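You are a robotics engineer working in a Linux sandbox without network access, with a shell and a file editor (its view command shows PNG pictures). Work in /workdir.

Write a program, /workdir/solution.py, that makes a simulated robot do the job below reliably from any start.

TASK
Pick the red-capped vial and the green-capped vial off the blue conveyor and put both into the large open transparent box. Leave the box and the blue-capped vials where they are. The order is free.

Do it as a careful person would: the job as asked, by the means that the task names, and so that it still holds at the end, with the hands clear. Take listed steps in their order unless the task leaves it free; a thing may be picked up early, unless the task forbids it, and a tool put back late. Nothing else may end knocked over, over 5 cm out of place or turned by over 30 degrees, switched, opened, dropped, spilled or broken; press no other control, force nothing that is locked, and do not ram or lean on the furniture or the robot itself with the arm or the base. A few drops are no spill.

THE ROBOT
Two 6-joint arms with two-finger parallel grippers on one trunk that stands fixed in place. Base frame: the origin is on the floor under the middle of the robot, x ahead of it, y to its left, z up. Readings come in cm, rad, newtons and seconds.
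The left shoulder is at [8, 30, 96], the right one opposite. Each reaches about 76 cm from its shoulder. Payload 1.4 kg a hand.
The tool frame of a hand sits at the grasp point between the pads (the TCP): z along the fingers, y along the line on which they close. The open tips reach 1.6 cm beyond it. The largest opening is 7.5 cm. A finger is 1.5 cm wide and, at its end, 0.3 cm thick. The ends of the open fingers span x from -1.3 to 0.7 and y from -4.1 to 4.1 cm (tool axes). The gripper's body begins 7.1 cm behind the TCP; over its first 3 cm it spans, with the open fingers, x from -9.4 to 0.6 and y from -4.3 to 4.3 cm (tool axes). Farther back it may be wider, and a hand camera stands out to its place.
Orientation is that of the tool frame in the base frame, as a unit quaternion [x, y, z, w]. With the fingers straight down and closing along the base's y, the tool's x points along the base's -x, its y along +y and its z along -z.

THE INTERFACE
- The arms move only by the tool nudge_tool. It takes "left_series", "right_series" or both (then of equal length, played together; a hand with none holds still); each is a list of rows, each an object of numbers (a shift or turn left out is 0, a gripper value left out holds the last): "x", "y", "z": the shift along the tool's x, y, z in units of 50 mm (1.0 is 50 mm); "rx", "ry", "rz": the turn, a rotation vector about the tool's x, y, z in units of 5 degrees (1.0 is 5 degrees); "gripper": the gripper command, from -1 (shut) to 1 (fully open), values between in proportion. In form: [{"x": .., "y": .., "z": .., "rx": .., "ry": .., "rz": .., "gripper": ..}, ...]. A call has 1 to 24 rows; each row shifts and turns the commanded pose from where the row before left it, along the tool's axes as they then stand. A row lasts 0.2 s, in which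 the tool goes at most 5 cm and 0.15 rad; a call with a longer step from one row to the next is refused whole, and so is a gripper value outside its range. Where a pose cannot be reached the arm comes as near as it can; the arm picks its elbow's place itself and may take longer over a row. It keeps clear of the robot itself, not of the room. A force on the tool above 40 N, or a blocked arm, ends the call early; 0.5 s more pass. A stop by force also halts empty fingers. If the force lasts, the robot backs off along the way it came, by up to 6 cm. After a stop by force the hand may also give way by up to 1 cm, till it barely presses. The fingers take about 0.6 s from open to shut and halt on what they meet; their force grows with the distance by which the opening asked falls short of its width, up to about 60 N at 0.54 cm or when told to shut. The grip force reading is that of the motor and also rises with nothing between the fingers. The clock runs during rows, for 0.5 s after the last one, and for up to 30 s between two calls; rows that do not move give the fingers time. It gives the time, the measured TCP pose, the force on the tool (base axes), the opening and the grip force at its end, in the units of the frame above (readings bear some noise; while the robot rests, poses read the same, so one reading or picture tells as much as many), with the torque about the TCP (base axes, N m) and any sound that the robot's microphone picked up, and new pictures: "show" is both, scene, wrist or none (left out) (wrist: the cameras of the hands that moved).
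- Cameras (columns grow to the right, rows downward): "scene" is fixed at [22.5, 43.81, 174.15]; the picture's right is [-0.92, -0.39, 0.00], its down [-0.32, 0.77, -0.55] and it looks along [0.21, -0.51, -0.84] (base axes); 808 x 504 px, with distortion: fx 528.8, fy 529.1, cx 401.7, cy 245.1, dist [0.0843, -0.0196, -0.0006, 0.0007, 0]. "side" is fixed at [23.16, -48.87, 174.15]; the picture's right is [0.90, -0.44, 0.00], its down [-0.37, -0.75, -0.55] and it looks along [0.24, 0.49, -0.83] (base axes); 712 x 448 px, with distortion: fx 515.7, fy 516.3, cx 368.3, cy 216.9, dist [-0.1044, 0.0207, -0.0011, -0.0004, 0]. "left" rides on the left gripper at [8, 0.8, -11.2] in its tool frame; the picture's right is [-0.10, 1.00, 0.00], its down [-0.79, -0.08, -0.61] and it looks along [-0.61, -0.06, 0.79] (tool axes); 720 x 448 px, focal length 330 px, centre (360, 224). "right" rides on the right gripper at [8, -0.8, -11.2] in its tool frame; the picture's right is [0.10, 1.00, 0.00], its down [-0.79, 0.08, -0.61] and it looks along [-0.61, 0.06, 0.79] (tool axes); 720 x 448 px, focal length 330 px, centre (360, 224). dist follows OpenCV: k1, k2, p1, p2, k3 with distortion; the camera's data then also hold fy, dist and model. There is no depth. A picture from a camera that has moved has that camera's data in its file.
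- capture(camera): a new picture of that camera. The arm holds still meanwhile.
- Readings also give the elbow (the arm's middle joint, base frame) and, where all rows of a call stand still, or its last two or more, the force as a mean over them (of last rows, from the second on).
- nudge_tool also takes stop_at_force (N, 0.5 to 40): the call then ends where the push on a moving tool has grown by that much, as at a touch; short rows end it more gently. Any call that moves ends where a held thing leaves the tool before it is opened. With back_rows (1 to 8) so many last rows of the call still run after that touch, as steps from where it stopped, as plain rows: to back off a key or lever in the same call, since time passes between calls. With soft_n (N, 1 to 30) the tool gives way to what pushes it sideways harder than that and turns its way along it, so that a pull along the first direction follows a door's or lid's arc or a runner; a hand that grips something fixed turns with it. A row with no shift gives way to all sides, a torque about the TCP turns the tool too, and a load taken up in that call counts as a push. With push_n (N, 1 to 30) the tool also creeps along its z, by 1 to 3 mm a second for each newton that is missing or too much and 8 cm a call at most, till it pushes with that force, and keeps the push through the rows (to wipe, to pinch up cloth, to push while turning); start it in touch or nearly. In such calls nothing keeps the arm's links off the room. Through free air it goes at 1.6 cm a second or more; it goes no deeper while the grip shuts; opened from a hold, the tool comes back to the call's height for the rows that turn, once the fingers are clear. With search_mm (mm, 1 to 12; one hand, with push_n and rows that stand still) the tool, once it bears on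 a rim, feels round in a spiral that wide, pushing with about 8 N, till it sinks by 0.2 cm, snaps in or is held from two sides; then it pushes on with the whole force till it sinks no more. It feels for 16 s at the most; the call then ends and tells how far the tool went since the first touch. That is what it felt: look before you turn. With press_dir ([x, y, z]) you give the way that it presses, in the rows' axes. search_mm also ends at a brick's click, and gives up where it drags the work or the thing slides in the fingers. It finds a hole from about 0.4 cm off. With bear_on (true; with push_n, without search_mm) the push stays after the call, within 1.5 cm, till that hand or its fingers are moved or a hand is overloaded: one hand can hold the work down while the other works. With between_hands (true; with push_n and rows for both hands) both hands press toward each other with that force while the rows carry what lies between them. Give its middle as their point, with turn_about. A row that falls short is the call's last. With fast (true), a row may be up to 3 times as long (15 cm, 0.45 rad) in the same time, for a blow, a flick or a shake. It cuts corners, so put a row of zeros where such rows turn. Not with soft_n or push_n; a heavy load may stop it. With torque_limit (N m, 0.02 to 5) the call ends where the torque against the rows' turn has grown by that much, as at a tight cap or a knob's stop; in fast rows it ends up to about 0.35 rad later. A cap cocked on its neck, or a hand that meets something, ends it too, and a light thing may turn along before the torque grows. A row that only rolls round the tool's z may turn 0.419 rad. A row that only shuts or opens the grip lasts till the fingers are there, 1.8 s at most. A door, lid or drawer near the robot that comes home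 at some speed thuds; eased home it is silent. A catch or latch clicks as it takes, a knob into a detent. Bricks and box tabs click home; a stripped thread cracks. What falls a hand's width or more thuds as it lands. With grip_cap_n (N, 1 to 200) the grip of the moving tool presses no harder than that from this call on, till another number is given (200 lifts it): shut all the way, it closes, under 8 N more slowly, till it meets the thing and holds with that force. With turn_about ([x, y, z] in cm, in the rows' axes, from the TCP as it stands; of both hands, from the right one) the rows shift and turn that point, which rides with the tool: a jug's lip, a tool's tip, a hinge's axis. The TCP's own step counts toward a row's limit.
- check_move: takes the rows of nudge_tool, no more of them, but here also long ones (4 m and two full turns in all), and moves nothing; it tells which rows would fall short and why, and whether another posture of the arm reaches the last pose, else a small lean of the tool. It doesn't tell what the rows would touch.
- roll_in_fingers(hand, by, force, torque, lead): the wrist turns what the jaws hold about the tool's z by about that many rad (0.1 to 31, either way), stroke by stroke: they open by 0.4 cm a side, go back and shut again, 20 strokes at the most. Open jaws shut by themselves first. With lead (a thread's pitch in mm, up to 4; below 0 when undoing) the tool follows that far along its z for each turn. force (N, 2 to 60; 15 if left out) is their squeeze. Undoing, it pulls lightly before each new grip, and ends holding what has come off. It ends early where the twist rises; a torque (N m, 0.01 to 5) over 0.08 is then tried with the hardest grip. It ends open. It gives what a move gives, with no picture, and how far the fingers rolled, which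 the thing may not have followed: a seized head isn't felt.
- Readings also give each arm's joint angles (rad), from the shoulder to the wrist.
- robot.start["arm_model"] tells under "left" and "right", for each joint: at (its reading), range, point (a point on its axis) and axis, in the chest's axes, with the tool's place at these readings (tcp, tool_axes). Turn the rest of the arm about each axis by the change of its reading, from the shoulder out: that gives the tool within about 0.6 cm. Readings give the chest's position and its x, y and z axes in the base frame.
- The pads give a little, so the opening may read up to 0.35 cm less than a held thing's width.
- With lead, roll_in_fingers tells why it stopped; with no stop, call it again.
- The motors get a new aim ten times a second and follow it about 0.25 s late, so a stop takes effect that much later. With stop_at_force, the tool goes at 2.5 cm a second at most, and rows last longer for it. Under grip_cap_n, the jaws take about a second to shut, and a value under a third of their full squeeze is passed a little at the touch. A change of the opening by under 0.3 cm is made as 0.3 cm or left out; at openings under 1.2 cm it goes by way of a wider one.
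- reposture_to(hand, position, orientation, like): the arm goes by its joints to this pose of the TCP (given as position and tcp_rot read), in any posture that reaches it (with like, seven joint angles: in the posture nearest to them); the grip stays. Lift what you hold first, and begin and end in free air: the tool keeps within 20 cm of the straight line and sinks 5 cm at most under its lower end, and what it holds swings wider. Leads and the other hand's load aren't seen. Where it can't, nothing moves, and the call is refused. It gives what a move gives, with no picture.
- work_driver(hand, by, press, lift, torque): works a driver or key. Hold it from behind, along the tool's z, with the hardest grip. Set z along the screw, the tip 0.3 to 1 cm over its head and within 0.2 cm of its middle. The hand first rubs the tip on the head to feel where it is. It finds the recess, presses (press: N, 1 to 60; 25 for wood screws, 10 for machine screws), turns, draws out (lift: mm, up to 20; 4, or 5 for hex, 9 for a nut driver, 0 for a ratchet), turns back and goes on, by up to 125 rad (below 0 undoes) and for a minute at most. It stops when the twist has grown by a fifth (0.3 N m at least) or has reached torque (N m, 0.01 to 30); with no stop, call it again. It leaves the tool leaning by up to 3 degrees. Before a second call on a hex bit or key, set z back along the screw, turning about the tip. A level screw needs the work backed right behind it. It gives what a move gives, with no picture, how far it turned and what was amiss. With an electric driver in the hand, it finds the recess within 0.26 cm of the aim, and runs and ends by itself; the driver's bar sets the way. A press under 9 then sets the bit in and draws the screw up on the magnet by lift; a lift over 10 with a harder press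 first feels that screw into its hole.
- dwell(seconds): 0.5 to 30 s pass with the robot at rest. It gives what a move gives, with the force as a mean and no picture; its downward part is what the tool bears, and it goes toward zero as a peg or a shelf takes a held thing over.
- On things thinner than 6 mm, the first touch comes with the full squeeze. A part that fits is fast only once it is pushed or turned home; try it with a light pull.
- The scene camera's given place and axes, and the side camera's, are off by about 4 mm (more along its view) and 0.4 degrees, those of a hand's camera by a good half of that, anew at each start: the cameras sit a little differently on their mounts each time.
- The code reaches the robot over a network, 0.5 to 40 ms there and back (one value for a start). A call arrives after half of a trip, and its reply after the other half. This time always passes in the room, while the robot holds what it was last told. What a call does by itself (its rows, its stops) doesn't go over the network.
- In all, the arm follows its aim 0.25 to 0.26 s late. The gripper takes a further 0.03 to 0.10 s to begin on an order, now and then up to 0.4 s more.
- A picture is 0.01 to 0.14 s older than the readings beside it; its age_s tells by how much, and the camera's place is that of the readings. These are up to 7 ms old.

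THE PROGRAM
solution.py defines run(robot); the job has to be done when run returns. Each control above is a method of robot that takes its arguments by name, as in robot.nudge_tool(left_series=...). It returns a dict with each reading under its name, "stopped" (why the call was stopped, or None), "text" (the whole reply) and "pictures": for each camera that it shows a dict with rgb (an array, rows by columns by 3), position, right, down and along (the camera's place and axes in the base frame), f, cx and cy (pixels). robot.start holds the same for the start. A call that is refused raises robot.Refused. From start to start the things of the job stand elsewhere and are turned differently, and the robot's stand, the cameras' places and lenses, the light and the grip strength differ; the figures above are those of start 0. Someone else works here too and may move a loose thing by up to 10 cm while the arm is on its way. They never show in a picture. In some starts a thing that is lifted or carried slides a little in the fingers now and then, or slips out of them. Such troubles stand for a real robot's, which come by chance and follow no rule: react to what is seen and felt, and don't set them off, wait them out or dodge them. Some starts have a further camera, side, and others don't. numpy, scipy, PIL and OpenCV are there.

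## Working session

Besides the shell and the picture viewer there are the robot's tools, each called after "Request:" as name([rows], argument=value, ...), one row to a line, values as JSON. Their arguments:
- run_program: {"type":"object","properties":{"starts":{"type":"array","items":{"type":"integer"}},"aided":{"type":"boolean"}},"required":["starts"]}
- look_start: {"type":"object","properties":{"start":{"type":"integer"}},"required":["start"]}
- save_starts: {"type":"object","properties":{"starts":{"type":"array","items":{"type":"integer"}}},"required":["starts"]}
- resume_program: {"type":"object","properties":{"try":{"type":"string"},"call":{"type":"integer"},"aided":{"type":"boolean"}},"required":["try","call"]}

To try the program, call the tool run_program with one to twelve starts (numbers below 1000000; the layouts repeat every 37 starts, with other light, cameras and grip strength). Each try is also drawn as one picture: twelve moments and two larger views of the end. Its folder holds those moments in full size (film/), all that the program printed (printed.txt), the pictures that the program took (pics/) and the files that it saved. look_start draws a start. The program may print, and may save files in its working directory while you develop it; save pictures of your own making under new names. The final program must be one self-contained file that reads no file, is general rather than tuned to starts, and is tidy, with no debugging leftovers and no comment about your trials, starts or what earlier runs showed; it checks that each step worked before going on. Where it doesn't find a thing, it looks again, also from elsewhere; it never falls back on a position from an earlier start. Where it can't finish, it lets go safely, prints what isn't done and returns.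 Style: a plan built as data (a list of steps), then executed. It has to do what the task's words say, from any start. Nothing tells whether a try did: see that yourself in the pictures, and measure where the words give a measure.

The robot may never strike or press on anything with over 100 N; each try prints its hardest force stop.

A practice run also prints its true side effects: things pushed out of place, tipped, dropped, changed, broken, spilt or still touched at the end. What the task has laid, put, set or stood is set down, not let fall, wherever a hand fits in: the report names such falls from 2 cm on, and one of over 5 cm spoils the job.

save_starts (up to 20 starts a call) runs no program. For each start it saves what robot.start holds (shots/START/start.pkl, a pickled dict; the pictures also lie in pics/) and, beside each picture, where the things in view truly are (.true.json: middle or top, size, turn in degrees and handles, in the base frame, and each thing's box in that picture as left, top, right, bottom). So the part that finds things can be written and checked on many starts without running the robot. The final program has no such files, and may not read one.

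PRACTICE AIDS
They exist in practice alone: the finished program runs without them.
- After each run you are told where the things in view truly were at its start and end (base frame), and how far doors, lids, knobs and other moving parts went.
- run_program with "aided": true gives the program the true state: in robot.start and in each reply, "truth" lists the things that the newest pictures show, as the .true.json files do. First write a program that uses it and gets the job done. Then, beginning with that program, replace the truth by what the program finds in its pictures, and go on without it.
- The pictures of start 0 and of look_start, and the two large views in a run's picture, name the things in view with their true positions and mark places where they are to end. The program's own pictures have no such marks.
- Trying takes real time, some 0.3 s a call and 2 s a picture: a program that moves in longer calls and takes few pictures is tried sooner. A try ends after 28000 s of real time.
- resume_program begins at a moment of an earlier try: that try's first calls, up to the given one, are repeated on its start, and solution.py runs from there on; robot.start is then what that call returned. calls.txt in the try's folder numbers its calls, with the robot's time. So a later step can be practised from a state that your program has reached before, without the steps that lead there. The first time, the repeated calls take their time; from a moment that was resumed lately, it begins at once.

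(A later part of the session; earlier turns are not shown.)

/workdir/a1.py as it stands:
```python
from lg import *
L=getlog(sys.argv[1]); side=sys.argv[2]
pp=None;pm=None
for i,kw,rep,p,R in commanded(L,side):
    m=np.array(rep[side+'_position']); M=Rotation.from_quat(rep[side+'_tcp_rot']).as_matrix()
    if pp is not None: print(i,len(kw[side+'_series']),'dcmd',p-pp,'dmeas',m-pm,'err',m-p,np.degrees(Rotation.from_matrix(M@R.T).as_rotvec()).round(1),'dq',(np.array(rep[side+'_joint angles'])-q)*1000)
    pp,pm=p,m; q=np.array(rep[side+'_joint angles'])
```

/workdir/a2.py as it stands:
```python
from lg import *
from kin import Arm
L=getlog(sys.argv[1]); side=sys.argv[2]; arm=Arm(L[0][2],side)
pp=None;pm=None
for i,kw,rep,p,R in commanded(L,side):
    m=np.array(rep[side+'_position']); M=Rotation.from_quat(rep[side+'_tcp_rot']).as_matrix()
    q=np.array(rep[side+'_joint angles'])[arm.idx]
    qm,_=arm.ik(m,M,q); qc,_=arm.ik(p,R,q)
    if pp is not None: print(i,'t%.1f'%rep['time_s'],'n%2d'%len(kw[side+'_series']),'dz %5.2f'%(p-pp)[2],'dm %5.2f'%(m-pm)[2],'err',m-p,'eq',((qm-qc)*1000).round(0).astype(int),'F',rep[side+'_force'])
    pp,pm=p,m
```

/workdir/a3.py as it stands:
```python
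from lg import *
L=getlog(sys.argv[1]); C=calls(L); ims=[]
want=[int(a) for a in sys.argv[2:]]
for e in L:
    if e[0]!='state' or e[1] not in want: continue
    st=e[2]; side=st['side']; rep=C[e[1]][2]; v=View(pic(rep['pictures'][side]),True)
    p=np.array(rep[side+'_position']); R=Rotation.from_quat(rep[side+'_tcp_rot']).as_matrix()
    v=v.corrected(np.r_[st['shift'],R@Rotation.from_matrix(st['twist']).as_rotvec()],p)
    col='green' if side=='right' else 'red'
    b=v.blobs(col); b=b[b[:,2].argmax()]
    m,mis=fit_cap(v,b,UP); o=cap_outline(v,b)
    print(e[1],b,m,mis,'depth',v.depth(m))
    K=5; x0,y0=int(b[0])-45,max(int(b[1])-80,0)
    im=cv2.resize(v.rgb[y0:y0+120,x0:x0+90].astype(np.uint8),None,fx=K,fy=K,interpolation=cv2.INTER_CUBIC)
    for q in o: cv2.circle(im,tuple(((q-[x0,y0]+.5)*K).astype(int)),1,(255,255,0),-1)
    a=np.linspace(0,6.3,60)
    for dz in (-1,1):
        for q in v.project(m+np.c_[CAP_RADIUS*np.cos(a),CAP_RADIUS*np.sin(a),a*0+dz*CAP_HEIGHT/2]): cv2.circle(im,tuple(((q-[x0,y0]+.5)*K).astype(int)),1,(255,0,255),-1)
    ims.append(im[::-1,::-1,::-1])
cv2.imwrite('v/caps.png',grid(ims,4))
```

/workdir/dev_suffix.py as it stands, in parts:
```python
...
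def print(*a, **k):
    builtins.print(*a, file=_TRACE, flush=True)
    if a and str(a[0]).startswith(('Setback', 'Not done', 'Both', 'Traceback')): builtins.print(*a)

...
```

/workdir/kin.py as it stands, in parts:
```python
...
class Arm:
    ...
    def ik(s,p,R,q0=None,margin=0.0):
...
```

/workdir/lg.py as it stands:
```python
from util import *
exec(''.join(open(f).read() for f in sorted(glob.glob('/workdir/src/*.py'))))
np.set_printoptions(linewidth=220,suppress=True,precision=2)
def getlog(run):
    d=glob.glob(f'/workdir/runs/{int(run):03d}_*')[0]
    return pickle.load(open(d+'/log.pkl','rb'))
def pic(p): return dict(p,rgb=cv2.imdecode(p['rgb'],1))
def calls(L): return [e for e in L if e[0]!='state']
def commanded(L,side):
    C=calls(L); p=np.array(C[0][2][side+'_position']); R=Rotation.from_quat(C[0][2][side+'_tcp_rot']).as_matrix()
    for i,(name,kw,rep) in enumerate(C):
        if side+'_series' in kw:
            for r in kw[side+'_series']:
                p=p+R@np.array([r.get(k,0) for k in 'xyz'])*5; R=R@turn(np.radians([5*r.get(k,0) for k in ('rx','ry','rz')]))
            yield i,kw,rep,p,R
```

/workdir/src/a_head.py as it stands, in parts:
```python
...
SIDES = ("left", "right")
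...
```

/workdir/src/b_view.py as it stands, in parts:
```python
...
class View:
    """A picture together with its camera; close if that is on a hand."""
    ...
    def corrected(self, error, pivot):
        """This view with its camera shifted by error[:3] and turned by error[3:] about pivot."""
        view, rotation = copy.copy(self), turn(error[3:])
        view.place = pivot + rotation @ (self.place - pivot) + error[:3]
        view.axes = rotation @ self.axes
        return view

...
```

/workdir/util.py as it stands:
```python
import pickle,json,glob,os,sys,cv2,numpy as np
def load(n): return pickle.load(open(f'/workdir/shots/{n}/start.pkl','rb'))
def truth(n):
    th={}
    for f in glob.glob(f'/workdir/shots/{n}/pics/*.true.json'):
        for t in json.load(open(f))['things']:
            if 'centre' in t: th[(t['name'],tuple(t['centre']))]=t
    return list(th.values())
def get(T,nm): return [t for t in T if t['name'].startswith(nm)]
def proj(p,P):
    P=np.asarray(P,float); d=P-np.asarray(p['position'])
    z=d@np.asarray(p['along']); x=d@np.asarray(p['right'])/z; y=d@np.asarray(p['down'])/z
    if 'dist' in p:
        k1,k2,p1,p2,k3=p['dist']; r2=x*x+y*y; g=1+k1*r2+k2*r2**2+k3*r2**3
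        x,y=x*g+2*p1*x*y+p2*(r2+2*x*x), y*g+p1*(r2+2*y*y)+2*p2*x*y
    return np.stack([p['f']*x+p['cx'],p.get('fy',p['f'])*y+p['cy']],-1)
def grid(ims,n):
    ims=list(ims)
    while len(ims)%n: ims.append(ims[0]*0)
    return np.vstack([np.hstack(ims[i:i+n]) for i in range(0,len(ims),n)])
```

```bash
cd /workdir; sed -n '17,30p;46,59p' runs/006_start3/printed.txt | cut -c1-170; cat >> lg.py <<'EOF'
def getlog(run,start=None):
    d=glob.glob(f'/workdir/runs/{int(run):03d}_start{"*" if start is None else start}')[0]
    return pickle.load(open(d+'/log.pkl','rb'))
def L_(s): return getlog(*s.split('_'))
def handviews(L):
    C=calls(L)
    for e in L:
        if e[0]!='state': continue
        st=e[2]; side=st['side']; rep=C[e[1]][2]; raw=View(pic(rep['pictures'][side]),True)
        p=np.array(rep[side+'_position']); R=Rotation.from_quat(rep[side+'_tcp_rot']).as_matrix()
        yield e[1],st,rep,raw.corrected(np.r_[st['shift'],R@Rotation.from_matrix(st['twist']).as_rotvec()],p),p+st['shift'],R@st['twist']
EOF
cat > show.py <<'EOF'
from lg import *
# show.py run_start n n n : hand pictures, upright
ims=[]; cur=None
for a in sys.argv[1:]:
    if '_' in a: C=calls(L_(a)); continue
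    for k,p in C[int(a)][2]['pictures'].items():
        im=pic(p)['rgb']; im=im[::-1,::-1] if k in SIDES else im
        im=cv2.resize(im,(720,448))[:,:,::-1].copy(); cv2.putText(im,f'{a} {k}',(5,20),0,.7,(0,255,255),2); ims.append(im)
cv2.imwrite('v/show.png',grid(ims,2))
EOF
sed -i 's/L=getlog(sys.argv\[1\])/L=L_(sys.argv[1])/' a1.py a2.py a3.py; python a2.py 6_3 right | sed -n '9,30p'; python show.py 6_1 22 31 72 79
```

```text
DESCEND #14 right green
   look #17 r at [ 68.4  -16.2   96.99] n=10 shift [ 0.45  0.88 -0.29] twist [ 1.07  0.72 -2.49] sd [0.07 0.05 0.05] w 3.80 F [-6.4, -1.1, -1.0] 0.5s
   vial green [ 68.92 -16.07  93.01]  seen 1/1 true [68.6, -16.3, 91.2] tilt 0 d [0.32 0.23]
   look #21 r at [ 68.52 -16.22  95.59] n=6 shift [ 0.42  0.83 -0.29] twist [ 1.19  0.74 -2.56] sd [0.07 0.06 0.05] w 3.80 F [2.6, 0.9, -0.6] 0.4s
   vial green [ 68.93 -16.05  93.03]  seen 1/1 true [68.6, -16.3, 91.2] tilt 0 d [0.33 0.25]
   look #25 r at [ 68.5  -16.1   93.83] n=2 shift [ 0.42  0.84 -0.25] twist [ 0.97  0.68 -2.76] sd [0.09 0.06 0.06] w 3.80 F [-8.3, -2.2, -1.5] 0.3s
   vial green [ 69.01 -16.    92.99]  seen 1/1 true [68.6, -16.3, 91.2] tilt 0 d [0.41 0.3 ]
   settle #30 left [0.07 0.11 0.47]
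   look #31 r at [ 68.64 -16.23  92.11] n=5 shift [ 0.52  0.83 -0.36] twist [ 1.31  0.56 -2.79] sd [0.11 0.06 0.06] w 3.80 F [1.3, -0.4, -3.0] 0.4s
   vial green [ 69.33 -15.92  93.01]  seen 1/1 true [68.6, -16.3, 91.2] tilt 0 d [0.73 0.38]
   settle #33 left [ 0.02 -0.03 -1.02]
Setback: the fingers did not get round the green vial.
BACK_OFF #33
   settle #36 left [0.02 0.02 0.5 ]
DESCEND #49 right green
   settle #52 left [-0.15 -0.03  0.84]
   look #53 r at [ 68.74 -16.28  96.38] n=9 shift [ 0.46  0.74 -0.35] twist [ 1.4   0.66 -2.45] sd [0.08 0.07 0.05] w 3.80 F [5.5, 1.4, 1.0] 0.6s
   vial green [ 68.87 -16.06  93.02]  seen 1/1 true [68.6, -16.3, 91.2] tilt 0 d [0.27 0.24]
   look #55 r at [ 68.43 -16.26  95.66] n=6 shift [ 0.45  0.68 -0.33] twist [ 1.58  0.63 -2.45] sd [0.07 0.07 0.05] w 3.80 F [8.5, 0.6, 2.2] 0.4s
   vial green [ 68.87 -15.99  93.04]  seen 1/1 true [68.6, -16.3, 91.2] tilt 0 d [0.27 0.31]
   look #57 r at [ 68.53 -15.98  94.4 ] n=6 shift [ 0.5   0.74 -0.35] twist [ 1.46  0.59 -2.69] sd [0.07 0.06 0.05] w 3.80 F [6.4, 1.0, 1.0] 0.4s
   vial green [ 69.07 -15.89  93.01]  seen 1/1 true [68.6, -16.3, 91.2] tilt 0 d [0.47 0.41]
   settle #68 left [0.02 0.01 0.44]
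   look #69 r at [ 68.67 -15.91  92.22] n=5 shift [ 0.51  0.8  -0.36] twist [ 1.9   0.45 -2.28] sd [0.08 0.07 0.05] w 3.80 F [7.3, 1.2, -0.1] 0.4s
   vial green [ 69.2  -15.93  93.02]  seen 1/1 true [68.6, -16.3, 91.2] tilt 0 d [0.6  0.37]
   settle #72 left [ 0.02 -0.09 -1.13]
Setback: the fingers did not get round the green vial.
BACK_OFF #72
16 t31.0 n 3 dz -0.52 dm -1.18 err [0.06 0.14 0.26] eq [  0  16 -41  26  -7  -1] F [-6.6, -1.0, -1.8]
17 t31.8 n 1 dz  0.00 dm  0.01 err [0.06 0.14 0.27] eq [  0  17 -42  26  -7  -1] F [-6.4, -1.1, -1.0]
18 t33.4 n 3 dz -1.07 dm -2.21 err [-0.06  0.14 -0.87] eq [ 2 16 -4  4 -3 -1] F [13.7, 3.0, 2.9]
19 t34.4 n 2 dz  0.48 dm  0.31 err [-0.16  0.04 -1.04] eq [ 1 12  7  2 -1  0] F [-8.0, -0.9, -2.9]
20 t35.1 n 1 dz  0.00 dm  0.49 err [-0.11  0.04 -0.55] eq [ 1  3 11 -4  1  1] F [0.8, -1.1, -1.6]
21 t35.9 n 1 dz  0.00 dm  0.01 err [-0.11  0.04 -0.54] eq [ 1  3 10 -3  1  1] F [2.6, 0.9, -0.6]
22 t37.6 n 4 dz -1.25 dm -0.14 err [ 0.04 -0.06  0.57] eq [  0  -4 -11   8   6   2] F [-3.6, -0.2, 0.3]
23 t38.9 n 4 dz -0.98 dm -0.44 err [0.13 0.06 1.11] eq [  2  -9 -17   8   8   1] F [-4.8, -1.0, 0.1]
24 t40.0 n 3 dz -0.69 dm -1.24 err [0.07 0.06 0.57] eq [ 2 -5 -9  5  4  0] F [-12.3, -1.4, -3.3]
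25 t40.7 n 1 dz  0.00 dm  0.02 err [0.07 0.07 0.59] eq [  2  -4 -10   6   5   0] F [-8.3, -2.2, -1.5]
26 t41.9 n 2 dz -0.44 dm -0.63 err [ 0.1  -0.01  0.39] eq [  0   4 -21  15   0  -3] F [2.4, 1.4, 1.3]
27 t42.9 n 2 dz -0.33 dm -1.36 err [-0.01 -0.02 -0.64] eq [ 0 12 -2  1 -1 -3] F [6.1, 0.8, 0.3]
28 t44.0 n 3 dz  0.55 dm  0.29 err [ 0.05 -0.01 -0.9 ] eq [-1 17 -2 -3 -3 -4] F [10.0, 1.8, -0.1]
29 t45.1 n 2 dz  0.37 dm  0.15 err [ 0.06  0.01 -1.12] eq [  0  18   5 -11   1  -1] F [15.3, 2.8, 1.1]
30 t46.0 n 2 dz  0.28 dm -0.06 err [-0.01 -0.11 -1.46] eq [ -1  18  13 -14   0  -1] F [1.2, 0.5, -2.5]
31 t46.7 n 1 dz  0.00 dm  0.00 err [-0.   -0.12 -1.46] eq [ -1  19  12 -13   3   0] F [1.3, -0.4, -3.0]
32 t48.0 n 2 dz  0.40 dm  1.55 err [ 0.1  -0.06 -0.31] eq [-1  9 -6  1  1  2] F [-2.4, -1.0, -1.1]
33 t49.2 n 3 dz -0.61 dm  0.08 err [ 0.08 -0.02  0.39] eq [ -1  -9   8 -11  -1   4] F [-11.2, -3.1, -2.0]
34 t50.3 n 2 dz  0.00 dm  0.02 err [ 0.07 -0.03  0.41] eq [-1 -8  4 -6 -1  4] F [-7.5, -1.6, -1.3]
35 t52.0 n 6 dz  5.27 dm  4.93 err [ 0.08 -0.03  0.07] eq [ -1  -4   8 -10   0   3] F [10.2, 0.7, 1.8]
36 t52.7 n 1 dz  0.33 dm -0.17 err [ 0.06 -0.05 -0.44] eq [ -1  12 -10   6  -1   3] F [1.7, 0.8, 0.4]
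37 t55.9 n13 dz  1.91 dm  2.05 err [ 0.27  0.03 -0.3 ] eq [ -1   6   5 -14  -3   6] F [5.4, -0.2, 3.2]
```

View /workdir/v/show.png

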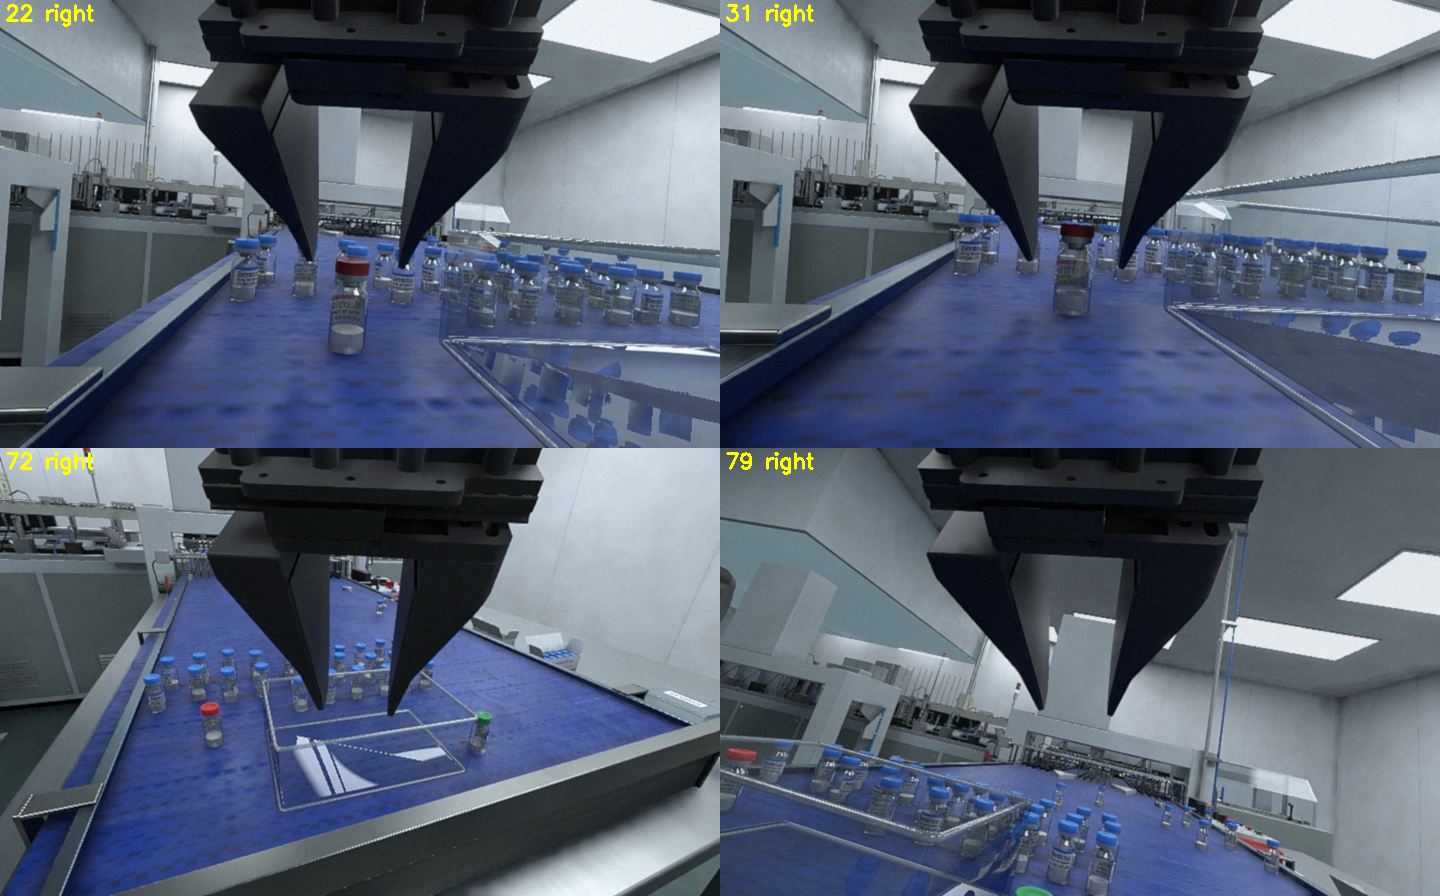

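```bash
cd /workdir; python -c "import matplotlib; print(matplotlib.__version__)"; cat > a4.py <<'EOF'
from lg import *
from kin import Arm
L=L_(sys.argv[1]); side=sys.argv[2]; arm=Arm(L[0][2],side); lo,hi=int(sys.argv[3]),int(sys.argv[4])
pq=None
for i,kw,rep,p,R in commanded(L,side):
    m=np.array(rep[side+'_position']); M=Rotation.from_quat(rep[side+'_tcp_rot']).as_matrix()
    q=np.array(rep[side+'_joint angles'])[arm.idx]
    qm,_=arm.ik(m,M,q); qc,_=arm.ik(p,R,q)
    if pq is not None and lo<=i<=hi:
        print(i,'t%.1f'%rep['time_s'],'n%2d'%len(kw[side+'_series']),' | '.join('c%4d m%4d e%4d'%(1000*(qc-pc)[j],1000*(qm-pq)[j],1000*(qm-qc)[j]) for j in (1,2,3)),'err',m-p,'q',q[1:4])
    pq,pc=qm,qc
EOF
python a4.py 6_3 right 14 34;  python a4.py 6_3 right 49 72; python a4.py 4_0 left 93 128
```

```text
14 t27.5 n 1 c   0 m   0 e  -2 | c   0 m  -1 e  -9 | c   0 m   0 e   2 err [ 0.06 -0.    0.51] q [0.95 0.58 0.73]
15 t29.9 n 4 c  13 m  19 e   3 | c  19 m  -5 e -34 | c  -3 m  11 e  17 err [0.08 0.2  0.91] q [0.97 0.57 0.75]
16 t31.0 n 3 c  -6 m   6 e  16 | c  30 m  23 e -41 | c -19 m -11 e  25 err [0.06 0.14 0.26] q [0.98 0.6  0.73]
17 t31.8 n 1 c   0 m   0 e  16 | c   0 m   0 e -42 | c   0 m   0 e  26 err [0.06 0.14 0.27] q [0.98 0.6  0.73]
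18 t33.4 n 3 c -33 m -33 e  15 | c 113 m 152 e  -3 | c -95 m-117 e   4 err [-0.06  0.14 -0.87] q [0.94 0.75 0.61]
19 t34.4 n 2 c -14 m -18 e  11 | c  17 m  27 e   7 | c -18 m -20 e   1 err [-0.16  0.04 -1.04] q [0.93 0.78 0.59]
20 t35.1 n 1 c   4 m  -4 e   2 | c  -5 m  -1 e  10 | c  -3 m  -8 e  -3 err [-0.11  0.04 -0.55] q [0.92 0.77 0.59]
21 t35.9 n 1 c   0 m   0 e   3 | c   0 m   0 e  10 | c   0 m   0 e  -3 err [-0.11  0.04 -0.54] q [0.92 0.77 0.59]
22 t37.6 n 4 c   8 m   1 e  -4 | c  28 m   7 e -10 | c -26 m -14 e   7 err [ 0.04 -0.06  0.57] q [0.93 0.78 0.57]
23 t38.9 n 4 c  11 m   6 e  -9 | c   7 m   1 e -16 | c  -2 m  -1 e   8 err [0.13 0.06 1.11] q [0.93 0.79 0.56]
24 t40.0 n 3 c   4 m   8 e  -4 | c  13 m  21 e  -8 | c  -7 m -10 e   4 err [0.07 0.06 0.57] q [0.94 0.8  0.56]
25 t40.7 n 1 c   0 m   0 e  -4 | c   0 m  -1 e -10 | c   0 m   0 e   5 err [0.07 0.07 0.59] q [0.94 0.8  0.56]
26 t41.9 n 2 c  -5 m   2 e   3 | c  32 m  20 e -21 | c -34 m -25 e  14 err [ 0.1  -0.01  0.39] q [0.94 0.82 0.53]
27 t42.9 n 2 c  -8 m   0 e  11 | c  32 m  51 e  -2 | c -30 m -44 e   0 err [-0.01 -0.02 -0.64] q [0.94 0.88 0.49]
28 t44.0 n 3 c -11 m  -6 e  16 | c   6 m   6 e  -2 | c  -7 m -10 e  -3 err [ 0.05 -0.01 -0.9 ] q [0.93 0.88 0.48]
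29 t45.1 n 2 c  -2 m  -1 e  17 | c  -8 m  -1 e   4 | c   9 m   1 e -10 err [ 0.06  0.01 -1.12] q [0.93 0.88 0.48]
30 t46.0 n 2 c   0 m   0 e  18 | c -10 m  -1 e  13 | c  10 m   7 e -13 err [-0.01 -0.11 -1.46] q [0.93 0.88 0.48]
31 t46.7 n 1 c   0 m   0 e  19 | c   0 m  -1 e  12 | c   0 m   0 e -13 err [-0.   -0.12 -1.46] q [0.93 0.88 0.48]
32 t48.0 n 2 c   9 m   0 e   8 | c -30 m -48 e  -6 | c  16 m  30 e   0 err [ 0.1  -0.06 -0.31] q [0.93 0.83 0.52]
33 t49.2 n 3 c  18 m   0 e  -9 | c -18 m  -3 e   8 | c  14 m   3 e -10 err [ 0.08 -0.02  0.39] q [0.93 0.82 0.52]
34 t50.3 n 2 c   0 m   1 e  -7 | c   0 m  -5 e   3 | c   0 m   5 e  -5 err [ 0.07 -0.03  0.41] q [0.93 0.82 0.52]
49 t74.2 n 1 c   0 m   0 e -16 | c   0 m  -1 e  20 | c   0 m   1 e  -1 err [-0.22 -0.26  0.24] q [0.94 0.61 0.73]
50 t76.2 n 3 c  41 m  40 e -17 | c -40 m -45 e  14 | c   9 m   1 e  -9 err [-0.   -0.17  0.66] q [0.98 0.56 0.73]
51 t77.3 n 3 c   4 m  21 e   0 | c   4 m  -3 e   6 | c   5 m  11 e  -3 err [ 0.02 -0.2  -0.2 ] q [1.   0.56 0.74]
52 t78.2 n 2 c -35 m  -9 e  25 | c  61 m  31 e -23 | c -42 m -25 e  13 err [ 0.14 -0.18 -0.84] q [0.99 0.59 0.72]
53 t79.0 n 1 c   0 m   0 e  25 | c   0 m   0 e -23 | c   0 m   0 e  13 err [ 0.14 -0.19 -0.84] q [0.99 0.59 0.72]
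54 t80.5 n 2 c -48 m -52 e  21 | c 115 m 130 e  -8 | c -79 m -85 e   6 err [ 0.07 -0.26 -1.09] q [0.94 0.73 0.63]
55 t81.2 n 1 c   0 m   0 e  21 | c   0 m   1 e  -6 | c   0 m  -1 e   5 err [ 0.07 -0.26 -1.12] q [0.94 0.73 0.63]
56 t82.9 n 4 c  -9 m -10 e  20 | c  72 m  72 e  -7 | c -67 m -65 e   6 err [ 0.04 -0.24 -1.06] q [0.93 0.8  0.56]
57 t83.6 n 1 c   0 m   0 e  20 | c   0 m  -1 e  -8 | c   0 m   1 e   7 err [ 0.04 -0.23 -1.04] q [0.93 0.8  0.56]
58 t85.2 n 3 c   8 m  -2 e  10 | c  24 m  18 e -14 | c -31 m -31 e   7 err [ 0.14 -0.21 -0.18] q [0.93 0.81 0.54]
59 t86.7 n 5 c  12 m   3 e   1 | c   7 m  30 e   8 | c  -4 m -20 e  -9 err [ 0.05 -0.19 -0.29] q [0.93 0.84 0.51]
60 t87.6 n 2 c   4 m  -1 e  -4 | c   1 m   3 e  11 | c  -3 m   0 e  -6 err [-0.02 -0.25 -0.05] q [0.93 0.85 0.52]
61 t88.5 n 2 c   5 m   2 e  -7 | c   0 m  -2 e   7 | c  -4 m   0 e  -1 err [-0.05 -0.21  0.15] q [0.93 0.85 0.51]
62 t89.2 n 1 c   3 m  -1 e -11 | c   3 m   3 e   7 | c  -6 m  -3 e   2 err [-0.1  -0.22  0.4 ] q [0.93 0.85 0.51]
63 t90.2 n 2 c   4 m   3 e -12 | c   0 m  -4 e   2 | c  -3 m   0 e   4 err [-0.05 -0.27  0.62] q [0.93 0.85 0.51]
64 t90.9 n 1 c   2 m   0 e -15 | c   3 m   2 e   1 | c  -2 m  -9 e  -2 err [ 0.1  -0.15  0.9 ] q [0.94 0.85 0.5 ]
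65 t91.8 n 2 c   4 m  18 e  -1 | c  -5 m -22 e -15 | c  11 m  20 e   6 err [ 0.21 -0.18  0.61] q [0.95 0.83 0.52]
66 t92.5 n 1 c -16 m  -4 e  10 | c  33 m  44 e  -3 | c -22 m -34 e  -4 err [ 0.16 -0.16 -0.41] q [0.95 0.87 0.49]
67 t93.8 n 4 c -13 m  -1 e  21 | c   0 m  -4 e  -8 | c   0 m  12 e   7 err [-0.02 -0.15 -1.09] q [0.95 0.86 0.5 ]
68 t94.9 n 3 c -15 m -14 e  22 | c  10 m  11 e  -7 | c -13 m -17 e   3 err [ 0.04 -0.16 -1.15] q [0.93 0.87 0.49]
69 t95.6 n 1 c   0 m   2 e  25 | c   0 m  -4 e -12 | c   0 m   4 e   8 err [ 0.03 -0.16 -1.19] q [0.94 0.87 0.49]
70 t96.9 n 2 c   7 m  -1 e  16 | c -26 m   2 e  16 | c  21 m  -2 e -15 err [-0.04 -0.11 -1.45] q [0.94 0.87 0.49]
71 t97.8 n 2 c  10 m   0 e   6 | c -32 m -47 e   1 | c  25 m  31 e  -9 err [ 0.16 -0.05 -0.32] q [0.93 0.82 0.52]
72 t99.0 n 3 c  17 m   1 e  -8 | c -17 m -14 e   4 | c  20 m  21 e  -8 err [0.09 0.01 0.47] q [0.94 0.81 0.54]
93 t101.4 n 1 c   0 m   0 e   2 | c   0 m   0 e -21 | c   0 m   0 e  20 err [0.04 0.26 0.41] q [0.65 0.93 1.04]
94 t103.0 n 2 c -25 m  -2 e  25 | c 110 m 112 e -19 | c -93 m-101 e  12 err [ 0.19  0.12 -0.71] q [0.65 1.05 0.94]
95 t104.2 n 3 c -25 m -31 e  18 | c   1 m  17 e  -3 | c   5 m  -8 e  -1 err [ 0.15 -0.01 -0.77] q [0.62 1.06 0.93]
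96 t104.9 n 1 c   7 m   0 e  11 | c -15 m -16 e  -3 | c  14 m  18 e   3 err [ 0.01 -0.06 -0.43] q [0.62 1.05 0.95]
97 t105.6 n 1 c   7 m   2 e   5 | c   0 m  -3 e  -7 | c  -4 m  -3 e   3 err [ 0.01 -0.13 -0.07] q [0.62 1.05 0.94]
98 t106.4 n 1 c   5 m   0 e   1 | c   3 m   6 e  -4 | c   0 m  -5 e  -1 err [ 0.07 -0.11  0.09] q [0.62 1.05 0.94]
99 t107.2 n 1 c   4 m   0 e  -3 | c  -3 m   0 e   0 | c   4 m   3 e  -2 err [ 0.02 -0.11  0.24] q [0.62 1.05 0.94]
100 t108.0 n 1 c   5 m   2 e  -6 | c  -3 m  -3 e   0 | c   1 m   3 e  -1 err [-0.   -0.07  0.36] q [0.62 1.05 0.94]
101 t108.7 n 1 c   2 m  -1 e -11 | c   0 m   3 e   2 | c  -1 m  -3 e  -3 err [-0.02 -0.04  0.49] q [0.62 1.05 0.94]
102 t109.4 n 1 c   4 m   5 e -10 | c  -3 m  -4 e   1 | c   2 m   4 e   0 err [-0.05 -0.02  0.47] q [0.62 1.05 0.95]
103 t110.1 n 1 c   0 m   0 e -10 | c   0 m   0 e   1 | c   0 m   0 e   0 err [-0.05 -0.02  0.47] q [0.62 1.05 0.95]
104 t111.7 n 2 c  -6 m   0 e  -3 | c  68 m  55 e -11 | c -63 m -53 e   9 err [-0.05 -0.18  0.48] q [0.62 1.1  0.89]
105 t112.4 n 1 c  -7 m   0 e   4 | c  12 m   2 e -21 | c  -9 m  -1 e  17 err [-0.04 -0.23  0.38] q [0.62 1.11 0.89]
106 t113.2 n 1 c   0 m   0 e   4 | c   0 m   1 e -19 | c   0 m  -1 e  15 err [-0.04 -0.24  0.33] q [0.62 1.11 0.89]
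107 t114.5 n 2 c  -7 m  -1 e  10 | c  71 m  85 e  -5 | c -70 m -79 e   5 err [-0.12 -0.18 -0.36] q [0.62 1.19 0.81]
108 t115.4 n 2 c  -7 m  -3 e  14 | c -12 m  -9 e  -2 | c   8 m   3 e   1 err [-0.08 -0.2  -0.63] q [0.62 1.18 0.81]
109 t116.1 n 1 c  -4 m   0 e  18 | c  -3 m   0 e   0 | c   4 m   2 e  -1 err [-0.09 -0.18 -0.91] q [0.62 1.18 0.82]
110 t116.8 n 1 c  -3 m   0 e  23 | c  -3 m -16 e -12 | c   2 m  13 e   9 err [-0.03 -0.18 -0.79] q [0.62 1.17 0.83]
111 t117.5 n 1 c  -4 m -13 e  14 | c  13 m  21 e  -4 | c -10 m -21 e   0 err [ 0.01 -0.21 -0.56] q [0.61 1.19 0.81]
112 t118.3 n 1 c   8 m   1 e   7 | c  -7 m  -3 e   0 | c  10 m  13 e   2 err [-0.15 -0.16 -0.38] q [0.61 1.18 0.82]
113 t119.0 n 1 c   7 m   1 e   1 | c  -4 m  -2 e   2 | c  -2 m   0 e   5 err [-0.26 -0.11 -0.2 ] q [0.61 1.18 0.82]
114 t119.7 n 1 c   5 m  -1 e  -5 | c  -2 m   2 e   7 | c  -3 m  -3 e   5 err [-0.36 -0.08 -0.02] q [0.61 1.18 0.82]
115 t120.4 n 1 c   7 m   5 e  -7 | c  -5 m  -9 e   3 | c   0 m  -1 e   3 err [-0.21 -0.05  0.21] q [0.61 1.18 0.81]
116 t121.2 n 1 c   0 m  -1 e  -9 | c   0 m   2 e   5 | c   0 m  -3 e   0 err [-0.21 -0.11  0.25] q [0.61 1.18 0.81]
117 t122.5 n 2 c   5 m   7 e  -7 | c  63 m  42 e -15 | c -60 m -53 e   7 err [ 0.17 -0.13  0.83] q [0.62 1.22 0.76]
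118 t123.4 n 2 c  -1 m   1 e  -4 | c  21 m  30 e  -6 | c  -6 m -13 e   0 err [ 0.12 -0.12  0.44] q [0.62 1.25 0.75]
119 t124.2 n 1 c  -3 m   1 e   0 | c  -8 m  -5 e  -3 | c   6 m  10 e   4 err [-0.05 -0.06  0.07] q [0.62 1.25 0.76]
120 t124.9 n 1 c  -4 m   0 e   3 | c  -3 m  -2 e  -2 | c  -3 m  -2 e   4 err [-0.07 -0.01 -0.14] q [0.62 1.24 0.75]
121 t125.6 n 1 c  -3 m   0 e   7 | c   0 m   1 e   0 | c   0 m  -7 e  -1 err [-0.04 -0.12 -0.35] q [0.62 1.24 0.74]
122 t126.3 n 1 c  -3 m   0 e  11 | c  -2 m  -1 e   0 | c   6 m   1 e  -6 err [ 0.03 -0.15 -0.54] q [0.62 1.24 0.75]
123 t127.0 n 1 c  -4 m   0 e  15 | c   0 m  -1 e   0 | c   5 m   3 e  -7 err [ 0.05 -0.17 -0.69] q [0.62 1.24 0.75]
124 t127.8 n 1 c   0 m   0 e  15 | c   0 m   0 e   0 | c   0 m   0 e  -7 err [ 0.05 -0.17 -0.69] q [0.62 1.24 0.75]
125 t129.3 n 1 c  -2 m  -1 e  15 | c   1 m   2 e   1 | c  -8 m  -2 e  -1 err [-0.12 -0.15 -0.81] q [0.62 1.24 0.75]
126 t130.0 n 1 c   0 m   0 e  16 | c   0 m   1 e   3 | c  -6 m  -3 e   0 err [-0.19 -0.04 -0.93] q [0.62 1.24 0.75]
127 t130.7 n 1 c   0 m   0 e  16 | c  -2 m  -3 e   2 | c  -2 m  -1 e   2 err [-0.21 -0.08 -0.93] q [0.62 1.24 0.74]
128 t131.4 n 1 c   0 m  -5 e  11 | c   0 m   5 e   7 | c   0 m  -9 e  -7 err [-0.09 -0.11 -0.75] q [0.62 1.24 0.74]Traceback (most recent call last):
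  File "<string>", line 1, in <module>
    import matplotlib; print(matplotlib.__version__)
    ^^^^^^^^^^^^^^^^^
ModuleNotFoundError: No module named 'matplotlib'
```

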